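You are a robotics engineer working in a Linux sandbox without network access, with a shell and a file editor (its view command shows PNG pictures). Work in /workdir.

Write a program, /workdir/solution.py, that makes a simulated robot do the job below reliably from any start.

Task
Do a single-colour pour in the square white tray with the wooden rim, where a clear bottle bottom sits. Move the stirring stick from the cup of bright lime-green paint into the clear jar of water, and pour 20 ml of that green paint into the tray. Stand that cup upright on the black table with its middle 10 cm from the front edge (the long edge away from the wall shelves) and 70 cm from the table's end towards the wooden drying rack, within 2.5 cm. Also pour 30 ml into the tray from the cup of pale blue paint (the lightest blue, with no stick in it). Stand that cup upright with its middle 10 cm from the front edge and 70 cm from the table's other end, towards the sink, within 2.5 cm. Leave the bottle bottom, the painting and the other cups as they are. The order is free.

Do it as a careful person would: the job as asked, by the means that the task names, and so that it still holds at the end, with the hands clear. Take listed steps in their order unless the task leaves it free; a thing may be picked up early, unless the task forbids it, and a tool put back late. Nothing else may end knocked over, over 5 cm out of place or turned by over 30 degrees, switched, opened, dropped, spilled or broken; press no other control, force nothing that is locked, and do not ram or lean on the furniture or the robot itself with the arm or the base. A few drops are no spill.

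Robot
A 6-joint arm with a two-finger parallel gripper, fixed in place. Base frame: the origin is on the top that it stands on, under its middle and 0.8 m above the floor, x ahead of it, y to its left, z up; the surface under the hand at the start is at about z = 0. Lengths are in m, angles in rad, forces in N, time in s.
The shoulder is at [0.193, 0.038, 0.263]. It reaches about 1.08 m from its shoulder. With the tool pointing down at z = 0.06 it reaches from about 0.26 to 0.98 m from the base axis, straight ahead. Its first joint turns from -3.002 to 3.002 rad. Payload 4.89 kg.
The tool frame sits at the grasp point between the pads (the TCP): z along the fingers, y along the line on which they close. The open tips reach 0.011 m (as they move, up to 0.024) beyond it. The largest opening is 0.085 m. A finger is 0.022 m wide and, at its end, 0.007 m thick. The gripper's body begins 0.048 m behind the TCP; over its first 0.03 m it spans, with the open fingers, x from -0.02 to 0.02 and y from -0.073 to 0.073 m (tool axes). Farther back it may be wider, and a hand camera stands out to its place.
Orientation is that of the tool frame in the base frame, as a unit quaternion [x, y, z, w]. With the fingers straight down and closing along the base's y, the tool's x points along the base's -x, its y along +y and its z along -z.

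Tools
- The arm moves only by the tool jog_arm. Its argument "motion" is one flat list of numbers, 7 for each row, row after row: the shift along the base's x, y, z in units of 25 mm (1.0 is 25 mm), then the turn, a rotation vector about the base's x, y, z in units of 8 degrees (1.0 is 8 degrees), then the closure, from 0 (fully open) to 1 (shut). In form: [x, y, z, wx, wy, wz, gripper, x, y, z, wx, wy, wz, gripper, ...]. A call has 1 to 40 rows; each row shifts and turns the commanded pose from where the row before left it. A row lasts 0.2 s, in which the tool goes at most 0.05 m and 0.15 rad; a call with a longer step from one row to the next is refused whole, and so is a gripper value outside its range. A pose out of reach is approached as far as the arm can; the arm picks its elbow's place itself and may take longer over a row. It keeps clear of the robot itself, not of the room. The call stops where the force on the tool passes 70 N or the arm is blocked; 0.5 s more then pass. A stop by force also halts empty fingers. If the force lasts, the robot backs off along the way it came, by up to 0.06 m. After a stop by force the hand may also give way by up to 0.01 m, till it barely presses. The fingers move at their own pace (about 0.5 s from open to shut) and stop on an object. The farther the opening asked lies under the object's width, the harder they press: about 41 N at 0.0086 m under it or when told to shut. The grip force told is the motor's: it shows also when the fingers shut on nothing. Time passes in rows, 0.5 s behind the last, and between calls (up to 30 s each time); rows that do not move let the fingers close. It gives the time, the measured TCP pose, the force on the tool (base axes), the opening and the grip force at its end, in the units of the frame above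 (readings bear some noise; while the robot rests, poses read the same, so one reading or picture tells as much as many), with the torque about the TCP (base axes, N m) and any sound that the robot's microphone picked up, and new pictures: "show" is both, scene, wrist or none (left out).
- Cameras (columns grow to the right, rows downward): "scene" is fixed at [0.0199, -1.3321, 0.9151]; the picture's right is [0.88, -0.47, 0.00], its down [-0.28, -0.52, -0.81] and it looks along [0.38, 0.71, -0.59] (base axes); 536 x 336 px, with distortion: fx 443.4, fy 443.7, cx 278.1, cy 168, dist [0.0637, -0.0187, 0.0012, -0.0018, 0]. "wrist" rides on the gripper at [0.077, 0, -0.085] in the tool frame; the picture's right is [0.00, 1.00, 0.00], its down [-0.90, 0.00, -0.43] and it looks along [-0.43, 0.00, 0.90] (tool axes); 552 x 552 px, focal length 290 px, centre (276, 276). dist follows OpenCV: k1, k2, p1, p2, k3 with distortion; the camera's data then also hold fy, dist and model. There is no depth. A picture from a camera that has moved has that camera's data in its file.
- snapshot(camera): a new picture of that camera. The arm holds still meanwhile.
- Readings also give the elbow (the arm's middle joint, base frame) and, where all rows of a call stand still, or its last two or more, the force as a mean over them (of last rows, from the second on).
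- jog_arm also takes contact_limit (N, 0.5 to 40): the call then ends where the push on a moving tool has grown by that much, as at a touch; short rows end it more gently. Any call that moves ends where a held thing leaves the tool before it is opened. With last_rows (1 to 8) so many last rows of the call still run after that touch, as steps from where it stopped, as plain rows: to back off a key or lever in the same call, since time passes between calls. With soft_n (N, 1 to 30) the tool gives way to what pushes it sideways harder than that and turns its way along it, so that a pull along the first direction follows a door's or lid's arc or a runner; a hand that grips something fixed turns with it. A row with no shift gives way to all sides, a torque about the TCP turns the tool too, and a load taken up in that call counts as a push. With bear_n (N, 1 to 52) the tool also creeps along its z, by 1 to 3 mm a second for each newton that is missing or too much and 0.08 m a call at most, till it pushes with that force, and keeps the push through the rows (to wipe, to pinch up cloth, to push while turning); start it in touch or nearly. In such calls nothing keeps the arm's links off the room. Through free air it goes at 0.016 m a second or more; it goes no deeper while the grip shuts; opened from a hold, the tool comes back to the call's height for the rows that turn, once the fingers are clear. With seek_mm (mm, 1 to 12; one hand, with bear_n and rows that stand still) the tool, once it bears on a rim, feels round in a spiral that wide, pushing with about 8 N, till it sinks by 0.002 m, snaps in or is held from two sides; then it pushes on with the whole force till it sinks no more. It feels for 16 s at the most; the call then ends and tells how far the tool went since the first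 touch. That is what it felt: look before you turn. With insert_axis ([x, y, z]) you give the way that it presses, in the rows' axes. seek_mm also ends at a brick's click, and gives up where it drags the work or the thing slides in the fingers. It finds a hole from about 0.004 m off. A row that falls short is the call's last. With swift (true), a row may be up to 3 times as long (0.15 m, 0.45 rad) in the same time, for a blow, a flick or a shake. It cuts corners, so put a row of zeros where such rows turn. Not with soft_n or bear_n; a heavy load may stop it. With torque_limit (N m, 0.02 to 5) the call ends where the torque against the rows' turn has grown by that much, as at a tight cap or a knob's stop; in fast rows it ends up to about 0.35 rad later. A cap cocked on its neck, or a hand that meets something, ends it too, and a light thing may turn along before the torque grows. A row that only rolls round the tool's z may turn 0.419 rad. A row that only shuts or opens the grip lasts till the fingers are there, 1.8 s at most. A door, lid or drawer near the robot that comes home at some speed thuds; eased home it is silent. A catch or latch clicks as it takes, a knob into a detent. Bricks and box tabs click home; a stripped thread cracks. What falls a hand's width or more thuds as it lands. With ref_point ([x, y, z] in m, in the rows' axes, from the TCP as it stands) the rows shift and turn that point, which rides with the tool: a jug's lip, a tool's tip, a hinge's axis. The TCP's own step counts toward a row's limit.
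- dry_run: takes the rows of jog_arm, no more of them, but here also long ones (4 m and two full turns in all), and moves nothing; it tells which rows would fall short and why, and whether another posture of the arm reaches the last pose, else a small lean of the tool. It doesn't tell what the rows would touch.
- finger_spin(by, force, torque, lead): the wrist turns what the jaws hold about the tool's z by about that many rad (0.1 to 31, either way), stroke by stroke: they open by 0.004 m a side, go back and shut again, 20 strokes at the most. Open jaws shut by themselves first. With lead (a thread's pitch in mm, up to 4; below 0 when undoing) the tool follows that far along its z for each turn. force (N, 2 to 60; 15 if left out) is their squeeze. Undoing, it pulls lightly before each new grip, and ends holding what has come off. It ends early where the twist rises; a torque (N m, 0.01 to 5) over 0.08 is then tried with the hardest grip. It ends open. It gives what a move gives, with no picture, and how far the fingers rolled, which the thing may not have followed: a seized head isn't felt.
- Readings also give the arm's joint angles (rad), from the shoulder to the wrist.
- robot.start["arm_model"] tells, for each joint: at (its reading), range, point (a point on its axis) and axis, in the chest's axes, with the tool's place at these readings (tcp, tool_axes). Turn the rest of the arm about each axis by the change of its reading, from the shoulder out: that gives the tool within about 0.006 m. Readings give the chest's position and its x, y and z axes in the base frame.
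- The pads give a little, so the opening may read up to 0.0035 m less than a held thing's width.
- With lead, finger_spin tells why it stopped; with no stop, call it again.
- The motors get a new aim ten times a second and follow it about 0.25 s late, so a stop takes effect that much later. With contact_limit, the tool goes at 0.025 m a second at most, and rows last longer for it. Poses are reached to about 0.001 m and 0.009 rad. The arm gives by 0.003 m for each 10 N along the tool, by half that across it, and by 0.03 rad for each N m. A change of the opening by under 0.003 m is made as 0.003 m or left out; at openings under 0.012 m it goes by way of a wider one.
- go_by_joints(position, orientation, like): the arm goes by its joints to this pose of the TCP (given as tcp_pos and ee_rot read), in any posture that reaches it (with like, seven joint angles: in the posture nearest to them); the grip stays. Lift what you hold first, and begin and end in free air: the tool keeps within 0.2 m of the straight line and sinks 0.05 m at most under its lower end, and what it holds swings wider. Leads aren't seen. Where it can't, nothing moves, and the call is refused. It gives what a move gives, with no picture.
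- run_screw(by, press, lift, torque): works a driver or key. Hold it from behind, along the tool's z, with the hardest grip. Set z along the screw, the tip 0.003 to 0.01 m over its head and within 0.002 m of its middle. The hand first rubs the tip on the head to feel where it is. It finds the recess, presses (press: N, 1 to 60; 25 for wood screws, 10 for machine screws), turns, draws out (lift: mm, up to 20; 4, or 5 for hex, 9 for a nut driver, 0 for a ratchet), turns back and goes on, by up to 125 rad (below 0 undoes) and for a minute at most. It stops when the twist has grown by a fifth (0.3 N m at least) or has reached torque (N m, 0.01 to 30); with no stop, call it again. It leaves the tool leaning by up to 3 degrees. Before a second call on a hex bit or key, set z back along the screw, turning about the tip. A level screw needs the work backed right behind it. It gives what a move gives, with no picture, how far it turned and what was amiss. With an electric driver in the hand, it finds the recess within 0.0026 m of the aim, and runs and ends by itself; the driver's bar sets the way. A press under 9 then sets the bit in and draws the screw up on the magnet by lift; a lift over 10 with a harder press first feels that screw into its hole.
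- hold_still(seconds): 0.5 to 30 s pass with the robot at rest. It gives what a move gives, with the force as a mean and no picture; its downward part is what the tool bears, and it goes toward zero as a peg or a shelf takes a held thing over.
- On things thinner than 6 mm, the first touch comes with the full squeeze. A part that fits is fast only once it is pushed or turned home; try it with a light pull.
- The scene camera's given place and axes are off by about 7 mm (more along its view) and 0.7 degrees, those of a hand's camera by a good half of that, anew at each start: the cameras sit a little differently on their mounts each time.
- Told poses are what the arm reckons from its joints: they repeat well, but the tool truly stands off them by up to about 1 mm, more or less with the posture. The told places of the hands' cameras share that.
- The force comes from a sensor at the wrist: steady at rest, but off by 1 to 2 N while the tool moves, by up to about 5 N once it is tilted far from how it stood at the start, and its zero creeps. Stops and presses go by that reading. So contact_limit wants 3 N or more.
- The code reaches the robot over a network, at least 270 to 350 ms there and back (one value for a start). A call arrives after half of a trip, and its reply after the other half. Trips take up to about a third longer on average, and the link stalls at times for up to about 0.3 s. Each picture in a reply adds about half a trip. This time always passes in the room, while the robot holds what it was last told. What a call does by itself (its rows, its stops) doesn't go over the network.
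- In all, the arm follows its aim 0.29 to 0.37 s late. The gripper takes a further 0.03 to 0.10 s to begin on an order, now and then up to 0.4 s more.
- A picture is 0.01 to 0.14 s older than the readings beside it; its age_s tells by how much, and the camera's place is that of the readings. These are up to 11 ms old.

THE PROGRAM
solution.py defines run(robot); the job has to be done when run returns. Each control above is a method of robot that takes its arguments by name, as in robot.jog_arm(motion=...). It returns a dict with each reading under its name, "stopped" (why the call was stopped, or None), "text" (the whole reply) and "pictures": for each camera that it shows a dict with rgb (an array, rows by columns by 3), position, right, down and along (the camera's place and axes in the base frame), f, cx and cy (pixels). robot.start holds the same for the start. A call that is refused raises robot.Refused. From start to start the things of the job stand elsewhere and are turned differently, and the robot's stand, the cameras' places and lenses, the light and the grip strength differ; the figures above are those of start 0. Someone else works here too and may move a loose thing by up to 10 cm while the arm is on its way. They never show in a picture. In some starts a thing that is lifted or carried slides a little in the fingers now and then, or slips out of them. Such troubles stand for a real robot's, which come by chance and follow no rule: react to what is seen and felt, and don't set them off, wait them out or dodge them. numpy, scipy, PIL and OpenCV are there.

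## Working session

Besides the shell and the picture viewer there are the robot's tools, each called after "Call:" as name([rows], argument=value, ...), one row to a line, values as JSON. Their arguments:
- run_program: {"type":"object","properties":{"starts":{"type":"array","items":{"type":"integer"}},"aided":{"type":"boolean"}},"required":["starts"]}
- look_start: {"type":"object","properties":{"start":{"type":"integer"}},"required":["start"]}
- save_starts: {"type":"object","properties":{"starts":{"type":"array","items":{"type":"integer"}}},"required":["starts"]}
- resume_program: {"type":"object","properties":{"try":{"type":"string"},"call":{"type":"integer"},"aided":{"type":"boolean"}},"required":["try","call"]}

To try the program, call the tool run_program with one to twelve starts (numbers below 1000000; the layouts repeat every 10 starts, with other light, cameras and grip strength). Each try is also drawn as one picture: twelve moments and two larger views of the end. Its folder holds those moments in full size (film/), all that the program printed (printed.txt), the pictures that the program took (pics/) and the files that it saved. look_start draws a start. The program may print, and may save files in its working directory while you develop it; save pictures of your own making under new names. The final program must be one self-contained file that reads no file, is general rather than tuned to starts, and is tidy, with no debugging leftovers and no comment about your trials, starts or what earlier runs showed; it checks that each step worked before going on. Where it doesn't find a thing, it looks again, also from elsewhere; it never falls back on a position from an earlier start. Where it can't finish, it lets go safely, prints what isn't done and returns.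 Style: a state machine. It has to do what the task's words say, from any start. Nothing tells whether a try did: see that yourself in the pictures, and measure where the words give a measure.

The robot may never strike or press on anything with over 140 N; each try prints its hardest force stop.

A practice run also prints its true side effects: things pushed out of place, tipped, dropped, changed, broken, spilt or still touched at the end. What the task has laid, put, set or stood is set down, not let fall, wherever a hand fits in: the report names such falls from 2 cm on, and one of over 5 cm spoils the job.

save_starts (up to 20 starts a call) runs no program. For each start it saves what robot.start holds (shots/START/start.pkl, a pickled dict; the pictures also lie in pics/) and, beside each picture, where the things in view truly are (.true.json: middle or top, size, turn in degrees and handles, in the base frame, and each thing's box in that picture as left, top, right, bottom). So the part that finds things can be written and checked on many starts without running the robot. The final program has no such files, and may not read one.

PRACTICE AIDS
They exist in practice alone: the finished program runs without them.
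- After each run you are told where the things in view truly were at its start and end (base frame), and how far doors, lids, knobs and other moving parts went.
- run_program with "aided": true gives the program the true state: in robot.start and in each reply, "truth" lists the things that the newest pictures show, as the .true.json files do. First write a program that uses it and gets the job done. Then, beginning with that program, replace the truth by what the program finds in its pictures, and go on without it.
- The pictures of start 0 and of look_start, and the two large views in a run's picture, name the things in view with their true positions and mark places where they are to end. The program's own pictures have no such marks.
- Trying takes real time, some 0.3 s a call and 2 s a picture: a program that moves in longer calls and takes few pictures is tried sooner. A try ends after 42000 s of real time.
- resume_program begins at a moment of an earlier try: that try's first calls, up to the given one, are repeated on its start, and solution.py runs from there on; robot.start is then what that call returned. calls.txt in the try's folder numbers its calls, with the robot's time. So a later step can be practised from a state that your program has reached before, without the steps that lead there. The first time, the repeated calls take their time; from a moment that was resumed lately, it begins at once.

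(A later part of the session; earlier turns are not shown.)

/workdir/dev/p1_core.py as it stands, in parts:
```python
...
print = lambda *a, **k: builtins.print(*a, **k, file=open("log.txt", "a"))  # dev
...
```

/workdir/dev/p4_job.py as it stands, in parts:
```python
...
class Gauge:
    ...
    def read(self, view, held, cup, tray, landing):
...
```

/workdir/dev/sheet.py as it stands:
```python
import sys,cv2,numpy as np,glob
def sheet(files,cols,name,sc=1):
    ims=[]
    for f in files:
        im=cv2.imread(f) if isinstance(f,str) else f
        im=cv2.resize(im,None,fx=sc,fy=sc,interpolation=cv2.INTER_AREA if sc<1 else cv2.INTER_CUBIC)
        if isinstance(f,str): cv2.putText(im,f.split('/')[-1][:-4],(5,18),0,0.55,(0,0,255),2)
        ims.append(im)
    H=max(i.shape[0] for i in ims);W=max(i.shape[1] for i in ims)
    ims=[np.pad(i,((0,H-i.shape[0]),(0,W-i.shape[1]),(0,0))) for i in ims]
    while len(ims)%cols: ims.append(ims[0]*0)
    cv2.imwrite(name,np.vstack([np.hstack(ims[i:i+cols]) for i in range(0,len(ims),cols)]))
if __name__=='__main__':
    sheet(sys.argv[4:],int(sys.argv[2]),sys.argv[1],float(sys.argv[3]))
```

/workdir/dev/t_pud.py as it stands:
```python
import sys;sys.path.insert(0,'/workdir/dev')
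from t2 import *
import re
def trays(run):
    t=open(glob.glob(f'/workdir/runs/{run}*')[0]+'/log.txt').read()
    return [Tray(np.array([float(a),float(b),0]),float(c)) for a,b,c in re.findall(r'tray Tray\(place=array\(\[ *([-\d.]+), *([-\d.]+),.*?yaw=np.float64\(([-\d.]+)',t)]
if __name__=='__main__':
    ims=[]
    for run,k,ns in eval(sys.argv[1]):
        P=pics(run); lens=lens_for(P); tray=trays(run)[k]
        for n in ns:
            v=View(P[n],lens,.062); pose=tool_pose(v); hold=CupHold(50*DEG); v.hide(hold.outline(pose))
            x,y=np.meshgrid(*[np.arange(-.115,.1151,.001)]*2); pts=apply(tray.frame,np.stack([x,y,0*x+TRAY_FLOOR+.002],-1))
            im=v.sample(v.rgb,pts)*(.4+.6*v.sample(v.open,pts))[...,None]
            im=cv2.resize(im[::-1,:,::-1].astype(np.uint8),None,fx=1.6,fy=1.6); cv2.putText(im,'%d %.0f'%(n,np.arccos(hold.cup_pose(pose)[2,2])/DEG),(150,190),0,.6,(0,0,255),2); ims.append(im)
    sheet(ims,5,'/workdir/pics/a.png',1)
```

```bash
cd /workdir; cat dev/p4_job.py
```

```text
from p3_scene import *  # dev


# ---------------------------------------------------------------- ways to hold things

STICK_GAP = 0.025       # the opening with which the stick is approached and let go
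STICK_OVERLAP = 0.015   # how much of its bare end the pads cover
GRIP_HEIGHT = 0.059     # of the TCP over a cup's foot
FIRM_GRIP = 11.0        # N on a cup
CARRY_HEIGHT = 0.135    # of what hangs from the hand over the table
POUR_HEIGHT = 0.068     # of the tilted cup's lowest point
LANDING = 0.088         # from the tray's middle to where the paint lands
FIRST_TILT, LAST_TILT = 42 * DEG, 100 * DEG


def stick_frame(stick):
    """A pose at the stick's top, with z along it and y through its flat faces."""
    width = unit(np.cross(UP, stick.down))
    return make_pose(stick.top, np.column_stack([width, np.cross(stick.down, width), stick.down]))


def stick_spheres(grip):
    """The stick in the tool's axes; grip is the tool's pose in the stick's frame."""
    points = apply(np.linalg.inv(grip), np.outer(np.linspace(0.02, STICK_LENGTH - 0.005, 6), UP))
    return np.column_stack([points, np.full(len(points), 0.006)])


def stick_grips():
    """Poses of the tool in the stick's frame that pinch its bare end by the flat faces, the straightest first."""
    for swing in np.array([0, 15, -15, 30, -30]) * DEG:
        for flip in (0, np.pi):
            axes = turn([0, swing, 0]) @ turn([0, 0, flip])
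            back = tip_reach(0) + 0.008 * abs(np.sin(swing))
            yield make_pose(STICK_OVERLAP * UP - back * axes[:, 2], axes)


def jar_paths(jar, grip, room):
    """Clear paths that lower the held stick, leaning a little, till its foot is just over the jar's floor."""
    for side in np.arange(0, 360, 15) * DEG:
        up = leaning(side, 12 * DEG)
        foot = at_height(jar, JAR_FLOOR + 0.006) - 0.02 * heading(side)
        low = stick_frame(Stick(foot + STICK_LENGTH * up, -up)) @ grip
        path = straight(shifted(low, CARRY_HEIGHT * UP), low)
        if room.clearance(path, hand_spheres(STICK_GAP)) > 0.01:
            yield path


class CupHold:
    """A cup between the fingers. Its frame lies under its foot, with x towards the lip that pours."""

    def __init__(self, pitch):
        self.grip = make_pose(GRIP_HEIGHT * UP, tool_axes(0, pitch))

    def cup_pose(self, tool_pose):
        return tool_pose @ np.linalg.inv(self.grip)

    def upright(self, foot, yaw):
        return make_pose(foot, turn(yaw * UP)) @ self.grip

    def tilted(self, landing, yaw, tilt):
        """The tool's pose that has the lip over the landing point."""
        axes = turn(yaw * UP) @ turn([0, tilt, 0])
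        lip = np.array([RIM_MIDDLE, 0, CUP_HEIGHT])
        drop = max(0, (axes @ (lip - [CUP_FOOT, 0, 0]))[2])
        return make_pose(at_height(landing, POUR_HEIGHT + drop) - axes @ lip, axes) @ self.grip

    def outline(self, tool_pose):
        rings = [(RIM_OUTER + 0.003) * circle(24) + CUP_HEIGHT * UP, (CUP_FOOT + 0.003) * circle(24)]
        return apply(self.cup_pose(tool_pose), np.concatenate(rings))

    def spheres(self):
        """The hand and the cup, in the tool's axes."""
        rings = [(radius - 0.008) * circle(10) + z * UP for radius, z in ((0.025, 0.006), (0.03, 0.04), (0.036, 0.074))]
        centres = apply(np.linalg.inv(self.grip), np.concatenate(rings))
        return np.concatenate([hand_spheres(2 * RIM_INNER), np.column_stack([centres, np.full(len(centres), 0.008)])])

    def standing_yaws(self, place, room):
        """Headings with which the open hand can go down round a cup at this place, the freest first."""
        options = []
        for yaw in np.arange(0, 360, 7.5) * DEG:
            path = straight(self.upright(at_height(place, CARRY_HEIGHT), yaw), self.upright(place, yaw))
            gap = room.clearance(path, hand_spheres(FULL_GAP), floor=0)
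            if gap > 0.002:
                options.append((min(gap, 0.02) - 0.001 * abs(abs(wrap(yaw - azimuth(place))) - 50 * DEG), yaw))
        return [yaw for _, yaw in sorted(options, reverse=True)]

    def pour_spots(self, tray, room, taken):
        """Landing points and headings along the tray's diagonals that the arm can pour at, far from those taken."""
        def closeness(landing):
            return -round(min((flat_distance(landing, other) for other in taken), default=0), 1)

        tool = self.spheres()
        for skew in np.array([0, 15, -15, 30, -30]) * DEG:
            for landing in sorted(tray.corners(LANDING), key=closeness):
                if all(flat_distance(landing, other) > 1.8 * LANDING for other in taken):
                    for yaw in azimuth(tray.place - landing) + skew + np.array([0, np.pi]):
                        path = [self.tilted(landing, yaw, tilt) for tilt in np.linspace(0, LAST_TILT, 21)]
                        if room.clearance([shifted(path[0], (CARRY_HEIGHT - POUR_HEIGHT) * UP), *path], tool) > 0.008:
                            yield landing, yaw


# ---------------------------------------------------------------- measuring what is poured

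class Gauge:
    """Tells how much has been poured from one cup.

    Thin paint runs soon after it reaches the lip and lies flat in the cup, so its shoreline there tells the amount.
    Thick paint holds back longer and smears the cup, but spreads evenly in the tray, so its puddle's area does.
    """

    def __init__(self):
        self.thin, self.volumes, self.lean = None, [], np.zeros(3)

    @property
    def STEP(self):
        return (0.6 if self.thin else 0.8) * DEG

    @property
    def LAG(self):
        return 0.5 if self.thin else 1.5

    @property
    def LEAST(self):
        return 2.5 if self.thin else 3.5

    def read(self, view, held, cup, tray, landing):
        area = puddle_area(view, tray, landing, cup.hue)
        score, volume, lean = paint_in_cup(view, held, self.lean)
        self.lean = np.clip((self.lean + lean) / 2, -4 * DEG, 4 * DEG)
        self.volumes.append(volume)
        full, tilt = np.median(self.volumes[:5]), np.arccos(held.pose[2, 2])
        if self.thin is None and area > 0.0003:
            self.thin = bool(capacity(tilt - 5 * DEG) > 0.8 * full)
            print("  thin", self.thin, full, capacity(tilt - 5 * DEG), np.degrees(tilt))  # dev
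        print(f"      area {area * 1e4:.1f} level {volume:.1f} score {score:.2f} lean {np.degrees(lean[:2]).round(1)} rim {held.score:.2f}", end="")  # dev
        return float(full - volume if self.thin else 1e6 * PUDDLE_DEPTH * area)


# ---------------------------------------------------------------- the state machine

@dataclass(eq=False)
class Chore:
    """A part of the job: what it asks, the state that begins it, and how it stands."""
    wording: str
    first_state: object
    done: bool = False
    troubles: int = 0


@dataclass(eq=False)
class Portion:
    """One paint: which cup, how much, and where it is to stand."""
    name: str
    choose: object
    volume: float
    gauge: object
    towards_sink: bool
    poured: float = 0.0
    measured_out: bool = False
    landing: object = None      # in the tray's frame
    cup: object = None


class Job:
    """Each state is a method that does one step, checks it and returns the next state."""

    PATIENCE = 6

    def __init__(self, robot):
        self.arm = Arm(robot)
        self.scene = Scene(self.arm)
        self.surveying = self.chore = Chore("finding the things", self.survey)
        self.moving_stick = Chore("moving the stick into the jar", self.pick_stick)
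        portions = (Portion("green", lime_green, GREEN_ML, Gauge(), towards_sink=False),
                    Portion("pale blue", pale_blue, BLUE_ML, Gauge(), towards_sink=True))
        self.portions = {Chore(f"pouring from the {portion.name} cup and standing it in its place", self.pick_cup): portion
                         for portion in portions}
        self.reviewing = Chore("the last look at the result", self.review)
        self.chores = [self.surveying, self.moving_stick, *self.portions, self.reviewing]
        self.hold = self.stick_grip = None

    @property
    def portion(self):
        return self.portions[self.chore]

    def run(self):
        state = self.choose_chore
        while state:
            print(f"[{self.arm.reading['time']:.0f}] {state.__name__}")  # dev
            try:
                state = state()
            except Trouble as trouble:
                print(f"{state.__name__}: {trouble}")
                self.chore.troubles += 1
                state = self.recover if self.chore.troubles < self.PATIENCE + 4 else self.report

    def choose_chore(self):
        for chore in self.chores if self.surveying.done else [self.surveying]:
            if not chore.done and chore.troubles < self.PATIENCE:
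                self.chore = chore
                return chore.first_state
        return self.report

    def survey(self):
        self.scene.survey()
        views = self.scene.find_jar() + self.scene.find_cup(lime_green)[1]
        calibrate(self.scene.lens, self.scene.overviews + views, [cup.place for cup in self.scene.cups])
        self.scene.measure_table()
        print("  table", self.scene.table, "lens", np.round(self.scene.lens.error * 1000, 1))  # dev
        self.surveying.done = True
        return self.choose_chore

    # The stick.

    def pick_stick(self):
        arm, scene = self.arm, self.scene
        cup, _ = scene.find_cup(lime_green)
        print("  green", cup)  # dev
        if cup.stick is None:
            return self.check_stick
        frame, tool = stick_frame(cup.stick), hand_spheres(STICK_GAP)
        for grip in stick_grips():
            pinch = frame @ grip
            near = shifted(pinch, -0.06 * pinch[:3, 2])
            out = shifted(pinch, -0.06 * cup.stick.down)
            lift = straight(pinch, out) + straight(out, shifted(out, (CARRY_HEIGHT - 0.05) * UP))
            if (scene.room(cup).clearance(straight(near, pinch) + lift, tool) > 0.005
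                    and next(jar_paths(scene.jar, grip, scene.room(scene.jar)), None)
                    and (path := arm.route(near, scene.room(), hand_spheres(FULL_GAP)))):
                break
        else:
            raise Trouble("the stick can't be reached")
        arm.follow(path)
        self.check_cup_unmoved(cup)
        arm.set_gap(STICK_GAP)
        arm.follow([pinch], step=0.008)
        arm.set_gap(0)
        self.stick_grip = grip
        arm.follow(lift, step=0.012)
        print("  stick gap", arm.gap, arm.squeeze)  # dev
        if not self.holds_stick():
            raise Trouble("the fingers have missed the stick")
        cup.stick, cup.bare = None, True
        return self.put_stick

    def check_cup_unmoved(self, cup):
        fit = fit_rim(self.scene.snap(), cup.place)
        print("  cup again", fit and np.round(1000 * (fit[0] - cup.place), 1))  # dev
        if fit is None or flat_distance(fit[0], cup.place) > 0.005:
            raise Trouble("the cup has been moved")
        cup.place = fit[0]

    def holds_stick(self):
        return self.stick_grip is not None and self.arm.gap > 0.001

    def check_stick_held(self):
        """Looks at the stick in the fingers and notes how it lies there now; returns the view."""
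        view, pose = self.scene.snap(), self.arm.pose
        if not self.holds_stick():
            raise Trouble("the stick is not in the fingers")
        frame = pose @ np.linalg.inv(self.stick_grip)
        stick = stick_in_hand(view, frame)
        print("  held stick", self.arm.gap, stick and np.round([stick.score, *apply(np.linalg.inv(frame), stick.foot)], 4))  # dev
        if stick:
            swing = np.arcsin(stick.down @ frame[:3, 0])
            self.stick_grip = make_pose(np.zeros(3), turn([0, -swing, 0])) @ self.stick_grip
        return view

    def put_stick(self):
        arm, scene = self.arm, self.scene
        for _ in range(4):
            tool = np.concatenate([hand_spheres(0), stick_spheres(self.stick_grip)])
            paths = list(jar_paths(scene.jar, self.stick_grip, scene.room(scene.jar)))
            paths.sort(key=lambda path: np.abs(arm.kinematics.joints(path[0]) - arm.joints).sum())
            descent, path = next(((descent, path) for descent in paths
                                  if (path := arm.route(descent[0], scene.room(), tool, 0.008))), (None, None))
            if path is None:
                raise Trouble("the jar can't be reached")
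            arm.follow(path, step=0.03, step_turn=0.1)
            aimed, grip = scene.jar, self.stick_grip
            jar = scene.jar_near([self.check_stick_held()], aimed, 0.14, 0.35)
            print("  jar again", jar is not None and jar - aimed)  # dev
            if jar is None:
                raise Trouble("the jar is not under the stick")
            scene.jar = jar
            feet = [apply(np.linalg.inv(g), STICK_LENGTH * UP) for g in (grip, self.stick_grip)]
            if flat_distance(jar, aimed) < 0.007 and np.linalg.norm(feet[0] - feet[1]) < 0.01:
                break
        else:
            raise Trouble("the stick does not come to hang over the jar")
        arm.follow([shifted(descent[-1], 0.015 * UP)], step=0.012)
        touched = arm.touch(shifted(descent[-1], -0.004 * UP), 3)
        print("  stick down", touched, arm.pose[2, 3] - descent[-1][2, 3])  # dev
        self.open_and_rise()
        return self.check_stick

    def check_stick(self):
        stick = stick_in_jar(self.scene.find_jar(), self.scene.jar)
        print("  stick in jar", stick)  # dev
        if stick is None:
            raise Trouble("the stick does not show in the jar")
        self.moving_stick.done = True
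        return self.choose_chore

    # The cups.

    def goal(self, portion):
        table = self.scene.table
        return table.point(table.length - FROM_END if portion.towards_sink else FROM_END, FROM_FRONT)

    def pour_spots(self, hold):
        portion, tray = self.portion, self.scene.tray
        taken = [apply(tray.frame, other.landing) for other in self.portions.values()
                 if other is not portion and other.landing is not None]
        for landing, yaw in hold.pour_spots(tray, self.scene.room(portion.cup), taken):
            if portion.poured < 1 or flat_distance(landing, apply(tray.frame, portion.landing)) < 0.03:
                yield landing, yaw

    def pick_cup(self):
        arm, scene, portion = self.arm, self.scene, self.portion
        portion.cup = cup = scene.find_cup(portion.choose)[0]
        print("  cup", cup)  # dev
        if cup.stick:
            raise Trouble("there is a stick in the cup")
        room, tool = scene.room(cup), hand_spheres(FULL_GAP)
        for hold in map(CupHold, np.array([50, 45, 55, 40, 60]) * DEG):
            if hold.standing_yaws(self.goal(portion), room) and (portion.measured_out or next(self.pour_spots(hold), None)):
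                yaw, path = next(((yaw, path) for yaw in hold.standing_yaws(cup.place, room) if (path := arm.route(
                    hold.upright(at_height(cup.place, 0.09), yaw), scene.room(), tool))), (None, None))
                if path:
                    break
        else:
            raise Trouble("the cup can't be reached")
        arm.follow(path)
        print("  yaw", np.degrees(wrap(yaw - azimuth(scene.table.along))), hold.grip[:3, 2])  # dev
        self.check_cup_unmoved(cup)
        arm.follow([hold.upright(at_height(cup.place, 0.07), yaw), hold.upright(cup.place, yaw)], step=0.012)
        arm.set_gap(2 * RIM_INNER - 0.0055)
        self.tighten()
        self.hold = hold
        self.check_cup_held()
        arm.follow([shifted(arm.aim, CARRY_HEIGHT * UP)], step=0.012)
        self.check_cup_held()
        return self.stand_cup if portion.measured_out else self.find_tray

    def tighten(self):
        """Closes the fingers by small steps till they hold the thin cup firmly."""
        for _ in range(3):
            if self.arm.squeeze < FIRM_GRIP:
                self.arm.set_gap(self.arm.asked_gap - 0.0032)
                print("  grip", self.arm.asked_gap, self.arm.gap, self.arm.squeeze)  # dev

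    def holds_cup(self):
        return self.hold is not None and self.arm.squeeze > 3

    def see_held_cup(self):
        """A view with the held cup masked out, and that cup as it shows there."""
        view, pose = self.scene.snap(), self.arm.pose
        held = held_cup(view, self.hold.cup_pose(pose))
        if held is None or not self.holds_cup():
            raise Trouble("the cup is not in the fingers as it was taken")
        self.tighten()
        view.hide(self.hold.outline(pose))
        return view, held

    def check_cup_held(self):
        """Looks at the cup in the fingers and notes how it lies there now; returns the view."""
        view, held = self.see_held_cup()
        print("  held cup", self.arm.gap, self.arm.squeeze, np.round(1000 * apply(np.linalg.inv(self.hold.cup_pose(self.arm.pose)), held.pose[:3, 3]), 1), round(held.score, 2))  # dev
        self.hold.grip = np.linalg.inv(held.pose) @ self.arm.pose
        return view

    def carry(self, goals):
        """Carries the upright cup to the first of these (label, pose) pairs that it can; returns the label."""
        room, tool = self.scene.room(self.portion.cup), self.hold.spheres()
        for label, pose in goals:
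            if room.clearance([pose], tool) > 0.008 and (path := self.arm.level_route(self.arm.aim, pose, room, tool)):
                self.arm.follow(path, step=0.03, step_turn=0.1)
                return label
        raise Trouble("there is no way to carry the cup")

    def find_tray(self):
        scene, hold = self.scene, self.hold
        now = azimuth(hold.cup_pose(self.arm.aim)[:3, 0])
        yaws = sorted(np.arange(0, 360, 15) * DEG, key=lambda yaw: abs(wrap(yaw - now)))
        for distance in (0.25, 0.3, 0.22):
            yaw = self.carry((yaw, hold.upright(at_height(scene.tray.place - distance * heading(yaw), CARRY_HEIGHT + 0.03), yaw))
                             for yaw in yaws)
            tray = find_tray([self.check_cup_held()], scene.tray.place, 0.3)
            print("  tray", tray)  # dev
            if tray:
                tray.yaw = scene.tray.yaw + wrap(4 * (tray.yaw - scene.tray.yaw)) / 4
                scene.tray = tray
                return self.pour
            yaws = [other for other in yaws if abs(wrap(other - yaw)) > 40 * DEG]
        raise Trouble("the tray was not found")

    def pour(self):
        arm, scene, hold, portion = self.arm, self.scene, self.hold, self.portion
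        gauge, raised = portion.gauge, (CARRY_HEIGHT - POUR_HEIGHT) * UP
        landing, yaw = self.carry(((landing, yaw), shifted(hold.tilted(landing, yaw, 0), raised))
                                  for landing, yaw in self.pour_spots(hold))
        portion.landing = apply(np.linalg.inv(scene.tray.frame), landing)
        print("  pour", landing, np.degrees(wrap(yaw - azimuth(scene.tray.place - landing))), portion.landing)  # dev
        self.check_cup_held()

        def swing(start, end, step_turn):
            arm.follow([hold.tilted(landing, yaw, tilt) for tilt in np.linspace(start, end, 12)], 0.012, step_turn)

        def measure():
            return gauge.read(*self.see_held_cup(), portion.cup, scene.tray, landing)

        swing(0, FIRST_TILT, 0.08)
        tilt = FIRST_TILT
        while True:
            flow, clock = 0.0, arm.reading["time"]
            while tilt < LAST_TILT:
                left = portion.volume - portion.poured
                if left < max(1.0, gauge.LAG * flow) or (left < gauge.LEAST - 1 and flow < 0.2):
                    break
                if portion.poured < 3 and flow < 1:
                    tilt += (3 if tilt < 53 * DEG else 1.2) * DEG
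                elif flow < 1.6:
                    tilt += gauge.STEP
                arm.follow([hold.tilted(landing, yaw, tilt)], step_turn=0.15)
                poured = measure()
                flow = (poured - portion.poured) / (arm.reading["time"] - clock)
                portion.poured, clock = poured, arm.reading["time"]
                print(f"    {clock:.1f} tilt {np.degrees(tilt):.1f} poured {poured:.1f} flow {flow:.2f}")  # dev
            readings = []
            for start, end in ((0, 12), (12, 14), (14, 16)):
                swing(tilt - start * DEG, tilt - end * DEG, 0.1)
                readings.append(measure())
                print()  # dev
            portion.poured = float(np.median(readings))
            print("  poured", np.round(readings, 1))  # dev
            if portion.volume - portion.poured < gauge.LEAST or tilt >= LAST_TILT:
                break
            swing(tilt - 16 * DEG, tilt, 0.04)
        portion.measured_out = True
        swing(tilt - 16 * DEG, 0, 0.08)
        arm.follow([shifted(arm.aim, raised)], step=0.02)
        return self.stand_cup

    def stand_cup(self):
        """Stands the held cup in its place; after much trouble, back where it was taken from."""
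        arm, hold, cup = self.arm, self.hold, self.portion.cup
        place = self.goal(self.portion) if self.chore.troubles < self.PATIENCE else cup.place
        yaw = self.carry((yaw, hold.upright(at_height(place, CARRY_HEIGHT), yaw))
                         for yaw in hold.standing_yaws(place, self.scene.room(cup)))
        self.check_cup_held()
        arm.follow([hold.upright(at_height(place, 0.01), yaw)], step=0.015)
        touched = arm.touch(hold.upright(at_height(place, -0.01), yaw), 4)
        print("  set down", touched, np.round(1000 * (hold.cup_pose(arm.pose)[:3, 3] - place), 1))  # dev
        if not touched:
            raise Trouble("the cup does not meet the table")
        cup.place = place
        self.open_and_rise()
        return self.check_cup

    def check_cup(self):
        portion = self.portion
        fit = fit_rim(self.scene.snap(), portion.cup.place)
        if fit is None:
            self.scene.inspect(portion.cup)
        else:
            portion.cup.place = fit[0]
        print("  stands", np.round(1000 * (portion.cup.place - self.goal(portion)), 1), self.goal(portion))  # dev
        if not self.in_place(portion):
            raise Trouble("the cup stands off its place")
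        self.chore.done = portion.measured_out
        return self.choose_chore

    def in_place(self, portion):
        return flat_distance(portion.cup.place, self.goal(portion)) < 0.6 * PLACE_TOLERANCE

    # Getting free, and the end.

    def open_and_rise(self):
        arm = self.arm
        arm.set_gap(STICK_GAP if arm.gap < 0.04 else FULL_GAP)
        self.hold = self.stick_grip = None
        arm.rise(min(TRAVEL_HEIGHT, arm.aim[2, 3] + 0.1))
        arm.set_gap(FULL_GAP)

    def recover(self):
        """Brings the hand up and clear; what it still holds is then taken to its place."""
        arm = self.arm
        if self.chore.troubles > self.PATIENCE + 1 and (self.holds_cup() or self.holds_stick()):
            return self.let_go
        if self.holds_cup():
            cup = self.hold.cup_pose(arm.aim)
            arm.follow([self.hold.upright(at_height(cup[:3, 3], CARRY_HEIGHT), azimuth(cup[:3, 1]) - np.pi / 2)], 0.012, 0.08)
            return self.stand_cup
        if self.holds_stick():
            arm.rise(CARRY_HEIGHT + STICK_LENGTH + 0.03)
            self.scene.find_jar(load=stick_spheres(self.stick_grip))
            return self.put_stick
        self.open_and_rise()
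        return self.choose_chore

    def let_go(self):
        """Lowers what is held till it rests on something, and only then opens the fingers."""
        self.arm.touch(make_pose(at_height(self.arm.aim[:3, 3], 0.03), self.arm.aim[:3, :3]), 4)
        self.open_and_rise()
        return self.choose_chore

    def review(self):
        """Looks once more at the cups that are in their places, since someone may have moved one."""
        for chore, portion in self.portions.items():
            if chore.done:
                self.scene.inspect(portion.cup)
                print("  review", np.round(1000 * (portion.cup.place - self.goal(portion)), 1))  # dev
                if not self.in_place(portion):
                    chore.done = False
                    raise Trouble(f"the {portion.name} cup is no longer in its place")
        self.reviewing.done = True
        return self.choose_chore

    def report(self):
        for chore in self.chores:
            if not chore.done:
                print(f"Not done: {chore.wording}.")
        for portion in self.portions.values():
            print(f"Poured about {portion.poured:.0f} of {portion.volume:.0f} ml of the {portion.name} paint.")


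def run(robot):
    Job(robot).run()
```

```bash
cd /workdir; cat dev/tail_dump.py dev/sumlog.py dev/t_pud2.py dev/t2.py dev/rp.py; ls runs | tail -30
```

```text
MODE = "REST"
WHICH = "green"


class Calib(Job):
    def find_tray(self):
        if MODE == "ALL":
            self.portion.measured_out = True
            return self.stand_cup
        return Job.find_tray(self)

    def stand_cup(self):
        p = self.portion
        if p.measured_out and not getattr(p, "dumped", False) and p.name in WHICH:
            p.dumped = True
            arm, hold, scene = self.arm, self.hold, self.scene
            self.check_cup_held()
            room, tool = scene.room(p.cup), hold.spheres()
            raised = (CARRY_HEIGHT - POUR_HEIGHT) * UP

            def spots():
                for u in (0.6, 0.55, 0.5, 0.7, 1.18, 1.28, 1.35):
                    landing = scene.table.point(u, 0.09)
                    if flat_distance(landing, scene.tray.place) < 0.19 or any(flat_distance(landing, c.place) < 0.09 for c in scene.cups if c is not p.cup):
                        continue
                    for yaw in np.arange(0, 360, 15) * DEG:
                        path = [shifted(hold.tilted(landing, yaw, t), 0.02 * UP) for t in np.linspace(0, 112 * DEG, 24)]
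                        if room.clearance([shifted(path[0], raised), *path], tool, 0.005) > 0.004:
                            yield (landing, yaw), shifted(path[0], raised)
            landing, yaw = self.carry(spots())
            sw = lambda a, b, st: arm.follow([shifted(hold.tilted(landing, yaw, t * DEG), 0.02 * UP) for t in np.linspace(a, b, 20)], 0.012, st)
            sw(0, 55, 0.08)
            sw(55, 112, 0.015)
            arm.wait(25)
            scene.snap()
            sw(112, 0, 0.08)
            arm.follow([shifted(arm.aim, raised)], step=0.02)
        return Job.stand_cup(self)

    def choose_chore(self):
        if MODE == "ALL":
            for chore, p in self.portions.items():
                if p.name not in WHICH:
                    chore.done = True
        return Job.choose_chore(self)

    def review(self):
        self.reviewing.done = True
        return self.choose_chore


def run(robot):
    Calib(robot).run()
    builtins.print(*[l[:70] for l in open('log.txt') if ': ' in l][-5:])
import sys,glob,re,numpy as np
def pours(f):
    t=open(f).read(); out=[]
    for part in t.split('] pour\n')[1:]:
        part=part.split('\n[')[0]
        rows=[tuple(map(float,m)) for m in re.findall(r'area ([\d.]+) level ([\d.]+) .*? ([\d.]+) tilt ([\d.]+) poured',part)]
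        allr=[tuple(map(float,m)) for m in re.findall(r'area ([\d.]+) level ([\d.]+) ',part)]
        out.append((part,np.array(rows),np.array(allr)))
    return out
if __name__=='__main__':
  for f in sorted(glob.glob(f'/workdir/runs/{sys.argv[1]}_start*/log.txt'),key=lambda f:int(re.findall(r'start(\d+)',f)[0])):
    for k,(part,r,a) in enumerate(pours(f)):
        th=re.search(r'thin (\w+) ([\d.]+) ([\d.]+) ([\d.]+)',part); sk=re.search(r'\] (-?[\d.e-]+) \[',part)
        print(re.findall(r'start(\d+)',f)[0].rjust(3),k,'dir %4.0f'%float(sk[1]),th and '%5s V0 %.1f cap %.0f onset %.1f'%(th[1],*map(float,th.groups()[1:])),'| stop tilt %.1f area %.1f lev %.1f'%tuple(r[-1,[3,0,1]]),'| after area',a[-3:,0],'lev',a[-3:,1],'n',part.count('  poured ['))
import sys;sys.path.insert(0,'/workdir/dev')
from t_pud import *
def landings(run):
    t=open(glob.glob(f'/workdir/runs/{run}*')[0]+'/log.txt').read()
    return [np.array([float(a),float(b),0]) for a,b in re.findall(r'  pour \[ *([-\d.]+) +([-\d.]+)',t)]
def draw(label):
    d=DBG; v=np.zeros(d['floor'].shape); v[d['floor']]=d['votes']
    im=cv2.resize(d['rgb'][...,::-1].astype(np.uint8),None,fx=2.3,fy=2.3)
    for m,col in (((v>0),(0,0,255)),((v<0)&(v>-.5),(255,0,255))):
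        cs,_=cv2.findContours(cv2.resize(m.astype(np.uint8),None,fx=2.3,fy=2.3,interpolation=0),cv2.RETR_LIST,cv2.CHAIN_APPROX_NONE); cv2.drawContours(im,cs,-1,col,1)
    if len(d['best'])>3:
        c=(d['landing'][:2]+d['best'][3]+.1)/.00125*2.3; cv2.circle(im,(int(c[0]),int(c[1])),int(d['best'][2]/.00125*2.3),(0,0,0),1)
    im=im[::-1].copy(); cv2.putText(im,label,(110,190),0,.6,(0,0,255),2); return im
if __name__=='__main__':
    ims=[]
    for run,k,ns in eval(sys.argv[1]):
        P=pics(run); lens=lens_for(P); tray=trays(run)[k]; L=landings(run)[k]
        for n in ns:
            v=View(P[n],lens,.062); pose=tool_pose(v); hold=CupHold(50*DEG); v.hide(hold.outline(pose)); t=time.time()
            r=puddle_area(v,tray,L,(103,198)[k]); print(run,n,r*1e4)
            ims.append(draw("%d %.0fcm2"%(n,r*1e4)))
    sheet(ims,5,'/workdir/pics/a.png',1)
import sys,time;sys.path.insert(0,'/workdir/dev')
from rp import *
from p4_job import *
np.set_printoptions(precision=1,suppress=True,linewidth=200)
def lens_for(P):
    lens=Lens(); V=[View(P[n],lens) for n in list(P)[1:10]]
    cups=find_cups(V[:5],np.array([.6,-.25]),.7); calibrate(lens,V,[c.place for c in cups]); return lens
def tool_pose(v):
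    ax=v.told_axes@CAMERA_AXES.T
    return make_pose(v.told_place-ax@CAMERA_PLACE,ax)
if __name__=='__main__':
    run=sys.argv[1]; P=pics(run); lens=lens_for(P); lean=np.zeros(3)
    for n in eval(sys.argv[2]):
        if n not in P: continue
        v=View(P[n],lens,.062); hold=CupHold(50*DEG); t=time.time(); e=hold.cup_pose(tool_pose(v)); cup=held_cup(v,e); t1=time.time()
        if cup is None: print(n,None); continue
        sc,V,l=paint_in_cup(v,cup,lean); lean=(lean+l)/2
        print(n,'tilt %.1f'%(np.arccos(e[2,2])/DEG),apply(np.linalg.inv(e),cup.pose[:3,3])*1000,'k %.3f %.2f'%(cup.squash,cup.score),'| %.2f V %.1f'%(sc,V),l/DEG,'t %.2f %.2f'%(t1-t,time.time()-t1))
import sys,glob,json,cv2,numpy as np,os
sys.path.insert(0,'/workdir/dev')
from sheet import sheet
def files(run): return sorted(glob.glob(glob.glob(f'/workdir/runs/{run}*')[0]+'/pics/*_wrist.png'))
def pic(f):
    p=json.load(open(f[:-4]+'.json')); p={k:np.array(v) if isinstance(v,list) else v for k,v in p.items()}; p['rgb']=cv2.imread(f)[...,::-1].copy(); p['n']=int(os.path.basename(f)[:3]); return p
def pics(run): return {p['n']:p for p in map(pic,files(run))}
def show(run,ns,cols,sc,crop=None):
    P=pics(run); ims=[]
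    for n in (ns or P):
        if n in P:
            im=P[n]['rgb'][...,::-1].copy()
            if crop: im=im[crop[1]:crop[3],crop[0]:crop[2]].copy()
            cv2.putText(im,str(n),(5,25),0,0.9,(0,0,255),2); ims.append(im)
    sheet(ims,cols,'/workdir/pics/a.png',sc)
if __name__=='__main__':
    a=sys.argv
    if len(a)==2: print(list(pics(a[1])))
    else: show(a[1],eval(a[2]),int(a[3]),float(a[4]),eval(a[5]) if len(a)>5 else None)
009_start5
009_start6
009_start7
009_start8
010_start1
011_start1
012_start1
013_start1
014_start1
015_start1
016_start1
016_start2
016_start9
017_start1
017_start2
017_start9
018_start1
018_start2
019_start0
019_start1
019_start11
019_start12
019_start2
019_start3
019_start4
019_start5
019_start6
019_start7
019_start8
019_start9
```

```bash
cd /workdir; python dev/sumlog.py 019; cat dev/t_pud.py; grep -A70 '\] pour' runs/019_start1/log.txt | sed -n 60,170p | cut -c1-150
```

```text
  0 0 dir -180 False V0 39.2 cap 26 onset 73.4 | stop tilt 79.2 area 58.1 lev 25.6 | after area [62.1 65.  65. ] lev [49.2 31.6 17.3] n 1
  0 1 dir -150 False V0 39.9 cap 23 onset 74.5 | stop tilt 83.2 area 83.7 lev 17.1 | after area [86.  88.2 87.5] lev [37.1 36.7  7.8] n 1
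  1 0 dir -180 False V0 37.5 cap 27 onset 73.2 | stop tilt 79.6 area 57.6 lev 22.0 | after area [63.2 63.2 62.9] lev [48.8 36.8 16.6] n 1
  1 1 dir -150  True V0 51.1 cap 45 onset 67.3 | stop tilt 76.2 area 53.8 lev 19.3 | after area [77.8 77.8 77.8] lev [20.8 21.6 20.8] n 4
  2 0 dir -180 False V0 27.7 cap 12 onset 79.2 | stop tilt 86.8 area 54.8 lev 16.1 | after area [56.9 61.4 61.8] lev [29.7 29.3 25.6] n 1
  2 1 dir -150  True V0 37.1 cap 79 onset 57.6 | stop tilt 91.8 area 98.0 lev 9.7 | after area [97.1 62.5 98. ] lev [11.6 10.8  9.7] n 0
  3 0 dir -180 False V0 27.2 cap 12 onset 79.3 | stop tilt 85.6 area 54.9 lev 12.2 | after area [58.1 59.4 59.4] lev [17.3 16.3 24.3] n 1
  3 1 dir -150 False V0 36.8 cap 24 onset 74.2 | stop tilt 81.6 area 77.1 lev 18.0 | after area [79.9 81.9 82.7] lev [40.3  8.7  6.1] n 1
  4 0 dir -180 False V0 38.6 cap 26 onset 73.4 | stop tilt 77.2 area 54.9 lev 27.5 | after area [62.5 63.9 64.2] lev [26.2 39.  26.1] n 1
  4 1 dir -165  True V0 40.2 cap 90 onset 54.2 | stop tilt 82.8 area 87.6 lev 9.3 | after area [87.8 89.  87.6] lev [5.9 5.4 5.2] n 2
  5 0 dir -180 False V0 37.5 cap 12 onset 79.3 | stop tilt 82.4 area 55.8 lev 18.8 | after area [59.1 60.7 60.2] lev [19.7 49.4 29.4] n 1
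  5 1 dir -150 False V0 38.3 cap 27 onset 73.2 | stop tilt 82.8 area 81.8 lev 14.0 | after area [84.8 87.7 87.4] lev [40.3 33.5 34.4] n 1
  6 0 dir -180 False V0 33.3 cap 20 onset 75.6 | stop tilt 82.8 area 61.1 lev 20.9 | after area [63.5 67.1 69.9] lev [45.  24.4 33.7] n 1
  6 1 dir -150 False V0 39.1 cap 27 onset 73.0 | stop tilt 83.6 area 83.2 lev 17.8 | after area [68.9 86.6 87.4] lev [41.5 38.9  6.8] n 1
  7 0 dir -180 False V0 34.0 cap 14 onset 78.1 | stop tilt 87.2 area 56.0 lev 17.5 | after area [59.2 63.  64.5] lev [39.2 15.9 15.3] n 1
  7 1 dir -150  True V0 51.6 cap 52 onset 65.1 | stop tilt 74.4 area 72.1 lev 21.1 | after area [76.2 76.8 76.2] lev [23.1 23.1 24. ] n 3
  8 0 dir -180 False V0 38.7 cap 30 onset 71.9 | stop tilt 78.4 area 56.3 lev 27.9 | after area [60.7 61.8 61.8] lev [27.1 54.8 34.9] n 1
  8 1 dir -150 False V0 40.8 cap 9 onset 80.7 | stop tilt 89.2 area 80.3 lev 9.7 | after area [82.9 83.4 84.7] lev [34.7 32.3  8.9] n 1
  9 0 dir -180 False V0 35.7 cap 27 onset 73.2 | stop tilt 78.8 area 55.8 lev 26.3 | after area [59.9 61.1 61.1] lev [29.  35.5 38.5] n 1
  9 1 dir -180  True V0 40.0 cap 91 onset 53.8 | stop tilt 87.6 area 98.0 lev 13.8 | after area [98.  99.1 98.2] lev [19.  11.9  9.3] n 2
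 11 0 dir -180 False V0 40.7 cap 24 onset 74.3 | stop tilt 77.6 area 56.3 lev 25.7 | after area [59.4 61.6 61.6] lev [50.5 47.5 50.5] n 1
 11 1 dir -150  True V0 41.4 cap 65 onset 61.3 | stop tilt 84.6 area 92.8 lev 11.6 | after area [94.  95.4 96.2] lev [31.   7.9  7.3] n 1
 12 0 dir -180 False V0 36.4 cap 27 onset 73.1 | stop tilt 79.6 area 62.2 lev 30.2 | after area [68.5 68.5 68.8] lev [46.8 36.7 36.8] n 1
 12 1 dir -150 False V0 38.3 cap 21 onset 75.5 | stop tilt 84.4 area 84.1 lev 16.4 | after area [86.  89.1 89.8] lev [31.8 36.3  6.4] n 1
import sys;sys.path.insert(0,'/workdir/dev')
from t2 import *
import re
def trays(run):
    t=open(glob.glob(f'/workdir/runs/{run}*')[0]+'/log.txt').read()
    return [Tray(np.array([float(a),float(b),0]),float(c)) for a,b,c in re.findall(r'tray Tray\(place=array\(\[ *([-\d.]+), *([-\d.]+),.*?yaw=np.float64\(([-\d.]+)',t)]
if __name__=='__main__':
    ims=[]
    for run,k,ns in eval(sys.argv[1]):
        P=pics(run); lens=lens_for(P); tray=trays(run)[k]
        for n in ns:
            v=View(P[n],lens,.062); pose=tool_pose(v); hold=CupHold(50*DEG); v.hide(hold.outline(pose))
            x,y=np.meshgrid(*[np.arange(-.115,.1151,.001)]*2); pts=apply(tray.frame,np.stack([x,y,0*x+TRAY_FLOOR+.002],-1))
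            im=v.sample(v.rgb,pts)*(.4+.6*v.sample(v.open,pts))[...,None]
            im=cv2.resize(im[::-1,:,::-1].astype(np.uint8),None,fx=1.6,fy=1.6); cv2.putText(im,'%d %.0f'%(n,np.arccos(hold.cup_pose(pose)[2,2])/DEG),(150,190),0,.6,(0,0,255),2); ims.append(im)
    sheet(ims,5,'/workdir/pics/a.png',1)
      area 0.0 level 50.8 score 0.74 lean [0. 0.] rim 0.57    379.1 tilt 51.0 poured 0.0 flow 0.00
      area 0.0 level 50.7 score 0.70 lean [0.  0.8] rim 0.58    381.6 tilt 54.0 poured 0.0 flow 0.00
      area 0.0 level 51.1 score 0.66 lean [0.  0.8] rim 0.58    383.9 tilt 55.2 poured 0.0 flow 0.00
      area 0.0 level 52.6 score 0.68 lean [ 0.5 -1. ] rim 0.58    386.1 tilt 56.4 poured 0.0 flow 0.00
      area 0.0 level 52.8 score 0.67 lean [-0.2 -0.8] rim 0.57    388.4 tilt 57.6 poured 0.0 flow 0.00
      area 0.0 level 50.9 score 0.68 lean [0.  0.5] rim 0.58    390.6 tilt 58.8 poured 0.0 flow 0.00
      area 0.0 level 50.6 score 0.67 lean [0. 0.] rim 0.58    392.8 tilt 60.0 poured 0.0 flow 0.00
      area 0.0 level 51.8 score 0.71 lean [ 0. -1.] rim 0.58    395.0 tilt 61.2 poured 0.0 flow 0.00
      area 0.0 level 50.8 score 0.70 lean [0.5 0. ] rim 0.57    397.2 tilt 62.4 poured 0.0 flow 0.00
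      area 0.0 level 51.0 score 0.71 lean [ 0.2 -0.2] rim 0.57    399.4 tilt 63.6 poured 0.0 flow 0.00
      area 0.6 level 50.9 score 0.69 lean [-0.2 -0.2] rim 0.57    401.7 tilt 64.8 poured 0.2 flow 0.09
      area 2.5 level 46.9 score 0.69 lean [0.  2.2] rim 0.56    403.9 tilt 66.0 poured 0.9 flow 0.31
  thin True 51.07398635292748 44.6998854972473 67.26876870366851
      area 10.5 level 45.5 score 0.71 lean [0.  1.5] rim 0.57    406.1 tilt 67.2 poured 5.6 flow 2.15
      area 19.2 level 43.6 score 0.68 lean [0.  1.8] rim 0.58    408.4 tilt 67.2 poured 7.5 flow 0.81
      area 22.9 level 44.5 score 0.71 lean [0. 0.] rim 0.57    410.6 tilt 67.8 poured 6.5 flow -0.43
      area 27.7 level 41.8 score 0.73 lean [0.  0.8] rim 0.58    412.7 tilt 68.4 poured 9.3 flow 1.30
      area 35.4 level 40.8 score 0.74 lean [0.  0.3] rim 0.57    414.9 tilt 69.0 poured 10.3 flow 0.44
      area 38.8 level 39.8 score 0.75 lean [ 0. -1.] rim 0.58    417.0 tilt 69.6 poured 11.2 flow 0.47
      area 47.0 level 36.6 score 0.75 lean [0.  0.3] rim 0.57    419.2 tilt 70.2 poured 14.5 flow 1.48
      area 46.7 level 35.3 score 0.74 lean [ 0.5 -0.5] rim 0.57    421.4 tilt 70.8 poured 15.8 flow 0.59
      area 52.6 level 33.1 score 0.74 lean [ 0.2 -0.2] rim 0.57    423.5 tilt 71.4 poured 18.0 flow 1.03
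      area 54.4 level 30.9 score 0.71 lean [-0.2 -0.2] rim 0.57    425.7 tilt 72.0 poured 20.2 flow 1.01
      area 55.8 level 28.3 score 0.72 lean [0.  0.3] rim 0.57    427.9 tilt 72.6 poured 22.7 flow 1.16
      area 61.6 level 27.0 score 0.68 lean [0.  0.5] rim 0.57    430.0 tilt 73.2 poured 24.1 flow 0.64
      area 61.6 level 25.5 score 0.73 lean [0.  0.8] rim 0.57    432.2 tilt 73.8 poured 25.6 flow 0.67
      area 63.2 level 22.0 score 0.70 lean [-1.  2.] rim 0.57    434.3 tilt 74.4 poured 29.1 flow 1.66
      area 68.3 level 28.3 score 0.65 lean [-0.5 -1.2] rim 0.59
      area 69.0 level 27.4 score 0.64 lean [0.5 2.5] rim 0.58
      area 69.0 level 26.9 score 0.64 lean [-0.5 -1.2] rim 0.57
  poured [22.7 23.7 24.2]
      area 68.8 level 21.5 score 0.71 lean [0.2 1. ] rim 0.56    447.2 tilt 75.0 poured 29.6 flow 4.89
      area 71.7 level 24.2 score 0.64 lean [0.  1.5] rim 0.59
      area 71.7 level 24.9 score 0.65 lean [-0.5  2.5] rim 0.58
      area 70.7 level 25.3 score 0.65 lean [-0.2  1.8] rim 0.58
  poured [26.9 26.1 25.8]
      area 72.4 level 20.3 score 0.69 lean [ 0.8 -0.2] rim 0.56    460.3 tilt 75.6 poured 30.7 flow 3.83
      area 73.2 level 22.9 score 0.63 lean [-0.2  1.8] rim 0.59
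      area 74.5 level 23.9 score 0.62 lean [0.5 1.3] rim 0.59
      area 73.2 level 23.8 score 0.65 lean [0.3 2.2] rim 0.58
  poured [28.2 27.2 27.2]
      area 53.8 level 19.3 score 0.74 lean [ 0.3 -0.7] rim 0.57    473.0 tilt 76.2 poured 31.8 flow 3.77
      area 77.8 level 20.8 score 0.62 lean [-0.2 -1. ] rim 0.59
      area 77.8 level 21.6 score 0.60 lean [0.  1.3] rim 0.59
      area 77.8 level 20.8 score 0.63 lean [0.  2.5] rim 0.58
  poured [30.2 29.5 30.3]
[488] stand_cup
  held cup 0.062 17.4 [0.6 0.8 0.4] 0.63
  set down True [-0.3 -0.3  2.1]
[512] check_cup
  stands [-0.6 -0.7  0. ] [ 0.67121118 -0.74839334  0.        ]
[512] choose_chore
[512] review
[512] choose_chore
[512] report
Poured about 22 of 20 ml of the green paint.
Poured about 30 of 30 ml of the pale blue paint.
```

```bash
cd /workdir; for s in 2 4 9 11; do echo == $s; python - <<E
import re
t=open('runs/019_start$s/log.txt').read().split('] pour\n')[2].split('\n[')[0]
for m in re.findall(r'area ([\d.]+) level ([\d.]+) score ([\d.]+).*? tilt ([\d.]+) poured',t): print('%s:%s/%s'%(m[3],m[0],m[1]),end='  ')
print()
E
done; python dev/rp.py 019_start2; python dev/rp.py 019_start9;  python dev/rp.py 019_start4; python dev/rp.py 019_start11
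```

```text
== 2
45.0:0.0/37.7  48.0:0.0/37.1  51.0:0.0/37.0  54.0:0.0/36.8  55.2:0.0/37.8  56.4:0.0/35.4  57.6:8.0/30.3  57.6:0.0/45.7  58.8:0.0/42.6  59.4:0.0/42.9  60.6:0.0/39.4  61.2:0.0/38.4  62.4:7.0/40.9  63.6:0.0/36.7  63.6:0.0/37.3  64.8:0.0/38.4  66.0:0.0/46.3  67.2:0.0/35.3  67.2:0.0/33.1  67.8:0.0/29.6  68.4:0.0/28.3  69.0:0.0/45.4  70.2:0.0/37.6  70.2:0.0/37.5  71.4:0.0/36.4  72.6:0.0/37.7  73.8:0.0/34.0  73.8:0.0/37.0  75.0:0.0/31.1  75.0:0.0/36.7  76.2:13.2/41.4  77.4:32.7/36.5  77.4:47.1/37.6  78.6:60.0/29.7  78.6:63.1/30.2  79.2:65.9/33.0  79.8:67.1/28.6  79.8:69.2/21.2  79.8:71.0/20.8  80.4:70.3/20.1  81.0:71.8/23.3  81.6:72.6/20.3  82.2:75.2/19.3  82.8:77.1/22.3  83.4:78.0/17.5  83.4:79.4/18.3  84.0:79.7/17.9  84.6:81.5/21.2  85.2:82.4/17.5  85.2:84.6/17.2  85.8:84.9/12.6  85.8:86.5/15.8  86.4:87.3/11.8  86.4:88.4/12.4  87.0:90.5/12.3  87.6:91.1/11.9  88.2:92.5/11.7  88.8:93.6/11.3  89.4:93.9/10.6  90.0:95.6/12.1  90.6:97.1/11.6  91.2:62.5/10.8  91.8:98.0/9.7  
== 4
45.0:0.0/39.7  48.0:0.0/40.8  51.0:0.0/39.5  54.0:26.0/42.4  55.2:0.0/42.8  56.4:0.0/45.6  57.6:0.0/46.5  58.8:3.9/50.0  60.0:8.3/40.8  60.0:0.0/39.6  61.2:0.0/43.5  62.4:0.0/42.0  63.6:9.4/47.7  64.8:2.5/33.7  64.8:0.0/33.2  65.4:0.0/34.6  66.0:0.0/47.0  67.2:2.0/47.3  68.4:1.5/44.1  69.0:10.1/37.5  69.0:0.0/34.7  69.6:0.0/33.6  70.2:0.0/33.1  70.8:0.0/38.9  72.0:15.5/39.1  73.2:29.2/38.6  74.4:44.5/35.0  74.4:54.3/28.4  74.4:59.8/24.4  74.4:62.4/26.2  75.0:65.3/25.2  75.6:67.4/29.1  76.2:70.3/21.6  76.2:70.3/21.3  76.8:70.3/21.1  77.4:70.9/20.6  78.0:70.3/21.3  78.6:70.3/20.1  79.2:70.3/21.1  79.8:70.3/22.7  80.4:70.3/25.2  81.0:70.0/27.9  81.6:70.0/26.4  82.2:76.1/20.1  82.2:80.3/16.6  82.2:82.9/11.2  82.8:87.6/9.3  
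== 9
45.0:0.0/38.4  48.0:0.0/39.7  51.0:0.0/40.3  54.0:9.6/41.6  55.2:0.0/38.4  55.8:0.0/37.5  57.0:0.0/34.3  57.6:0.0/34.3  58.2:0.0/34.1  58.8:0.0/32.2  59.4:0.0/31.3  60.0:0.0/47.8  61.2:0.0/46.5  62.4:0.0/47.2  63.6:0.1/47.0  64.8:0.0/44.7  65.4:0.0/44.4  66.6:0.0/44.0  67.8:0.0/36.7  67.8:0.0/37.6  69.0:0.0/43.0  70.2:0.0/34.9  70.2:0.0/33.2  70.8:4.9/41.5  72.0:0.0/30.2  72.0:0.0/25.8  72.0:14.9/26.0  72.6:0.1/43.5  73.8:15.6/39.9  73.8:27.4/41.4  75.0:76.9/38.7  75.6:42.8/32.3  75.6:52.9/34.5  76.2:58.5/30.2  76.2:61.6/25.1  76.2:62.2/25.3  76.8:65.7/25.6  77.4:68.2/29.5  78.0:70.6/22.9  78.0:71.9/22.4  78.6:72.4/24.4  79.2:74.0/22.7  79.8:75.3/28.1  80.4:76.6/19.6  80.4:78.7/19.2  81.0:79.0/20.7  81.6:80.4/19.0  82.2:82.0/15.5  82.2:84.3/16.4  82.8:84.3/16.5  83.4:86.6/17.6  84.0:86.8/17.0  84.6:89.7/14.0  85.2:89.3/15.8  85.8:90.9/12.6  86.4:91.3/15.2  87.0:92.7/9.8  87.6:98.0/13.8  
== 11
45.0:0.0/39.6  48.0:0.0/43.5  51.0:0.0/41.4  54.0:0.0/35.3  55.2:0.0/43.1  56.4:0.0/43.7  57.6:0.0/37.5  58.8:0.0/36.7  60.0:0.0/37.8  61.2:6.3/40.5  62.4:0.0/43.5  63.6:0.0/45.5  64.8:0.0/46.9  66.0:0.0/40.5  66.0:10.2/41.5  67.2:0.0/45.3  68.4:0.0/48.0  69.6:0.5/45.7  70.2:0.2/45.3  71.4:0.5/46.7  72.6:0.8/46.5  73.8:0.0/37.9  73.8:0.8/38.4  74.4:20.4/50.6  75.6:41.0/45.2  75.6:58.1/30.2  75.6:63.6/29.1  76.2:68.5/28.7  76.8:69.1/26.4  77.4:72.1/24.7  78.0:74.1/24.5  78.6:75.5/22.6  79.2:77.4/20.0  79.8:79.9/20.0  80.4:81.4/19.3  81.0:83.3/13.9  81.0:85.5/15.1  81.6:85.4/19.3  82.2:86.7/17.2  82.8:88.9/17.2  83.4:90.5/15.4  84.0:90.8/16.8  84.6:92.8/11.6  
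[0, 2, 5, 7, 10, 12, 16, 18, 21, 23, 26, 28, 31, 39, 49, 51, 54, 56, 59, 63, 66, 69, 71, 75, 77, 79, 82, 84, 86, 88, 90, 93, 95, 97, 99, 102, 104, 106, 108, 110, 113, 115, 117, 119, 121, 124, 126, 128, 130, 132, 134, 137, 139, 141, 143, 145, 148, 150, 152, 154, 156, 160, 168, 172, 179, 181, 183, 185, 190, 192, 194, 198, 201, 203, 205, 207, 209, 212, 214, 216, 218, 220, 222, 224, 226, 228, 230, 233, 235, 237, 239, 241, 243, 245, 247, 249, 252, 254, 256, 258, 260, 262, 264, 266, 268, 271, 274, 276, 278, 280, 282, 284, 286, 288, 290, 292, 294, 297, 299, 301, 303, 305, 307, 309, 311, 313, 315, 317, 319, 322, 324, 326, 328, 330, 332, 334]
[0, 2, 5, 7, 10, 13, 16, 18, 21, 25, 28, 31, 34, 42, 52, 54, 57, 61, 65, 70, 72, 75, 77, 81, 83, 85, 87, 90, 92, 94, 96, 98, 101, 103, 105, 107, 109, 112, 114, 116, 118, 120, 122, 125, 127, 129, 131, 133, 135, 138, 140, 142, 144, 146, 148, 152, 160, 164, 171, 173, 176, 178, 182, 185, 187, 189, 192, 195, 197, 199, 201, 203, 205, 207, 209, 211, 213, 216, 218, 220, 222, 224, 226, 228, 230, 232, 234, 237, 239, 241, 243, 245, 247, 249, 251, 253, 255, 257, 260, 262, 264, 266, 268, 270, 272, 274, 276, 278, 280, 282, 285, 287, 289, 291, 293, 295, 297, 299, 301, 303, 305, 307, 309, 312, 314, 316, 319, 321, 323, 325, 330, 336]
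[0, 2, 5, 7, 10, 12, 16, 18, 21, 23, 26, 28, 31, 43, 45, 48, 56, 65, 67, 70, 72, 75, 79, 82, 85, 88, 91, 93, 96, 98, 100, 102, 104, 107, 109, 111, 113, 115, 117, 120, 122, 124, 126, 128, 131, 133, 135, 137, 139, 141, 144, 146, 148, 150, 152, 154, 158, 166, 170, 177, 179, 183, 186, 191, 193, 195, 200, 203, 205, 207, 209, 211, 214, 216, 218, 220, 222, 224, 226, 228, 230, 232, 234, 237, 239, 241, 243, 245, 247, 249, 251, 253, 255, 257, 259, 262, 264, 266, 268, 270, 272, 274, 276, 278, 280, 282, 284, 287, 289, 291, 293, 295, 297, 299, 301, 303, 306, 309, 311, 313, 317, 324]
[0, 2, 5, 7, 10, 12, 16, 18, 21, 23, 26, 28, 31, 39, 49, 51, 54, 56, 59, 63, 66, 68, 71, 75, 77, 79, 81, 84, 86, 88, 90, 93, 95, 97, 99, 101, 104, 106, 108, 110, 112, 115, 117, 119, 121, 123, 125, 128, 130, 132, 134, 136, 139, 142, 151, 156, 162, 165, 167, 169, 174, 176, 178, 182, 185, 187, 189, 191, 193, 196, 198, 200, 202, 204, 206, 208, 210, 212, 214, 217, 219, 221, 223, 225, 227, 229, 231, 233, 235, 237, 240, 242, 244, 246, 248, 250, 252, 254, 256, 258, 260, 263, 265, 267, 269, 271, 273, 275, 277, 279, 285, 291]
```

```bash
cd /workdir; python dev/t_pud2.py "[('019_start2',1,[212,214,216,218,226,266,268,271,274,328]),('019_start4',1,[207,209,211,220,226,254,256,258,260,264])]"
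```

```text
Traceback (most recent call last):
  File "/workdir/dev/t_pud2.py", line 19, in <module>
    v=View(P[n],lens,.062); pose=tool_pose(v); hold=CupHold(50*DEG); v.hide(hold.outline(pose)); t=time.time()
           ~^^^
KeyError: 254
```

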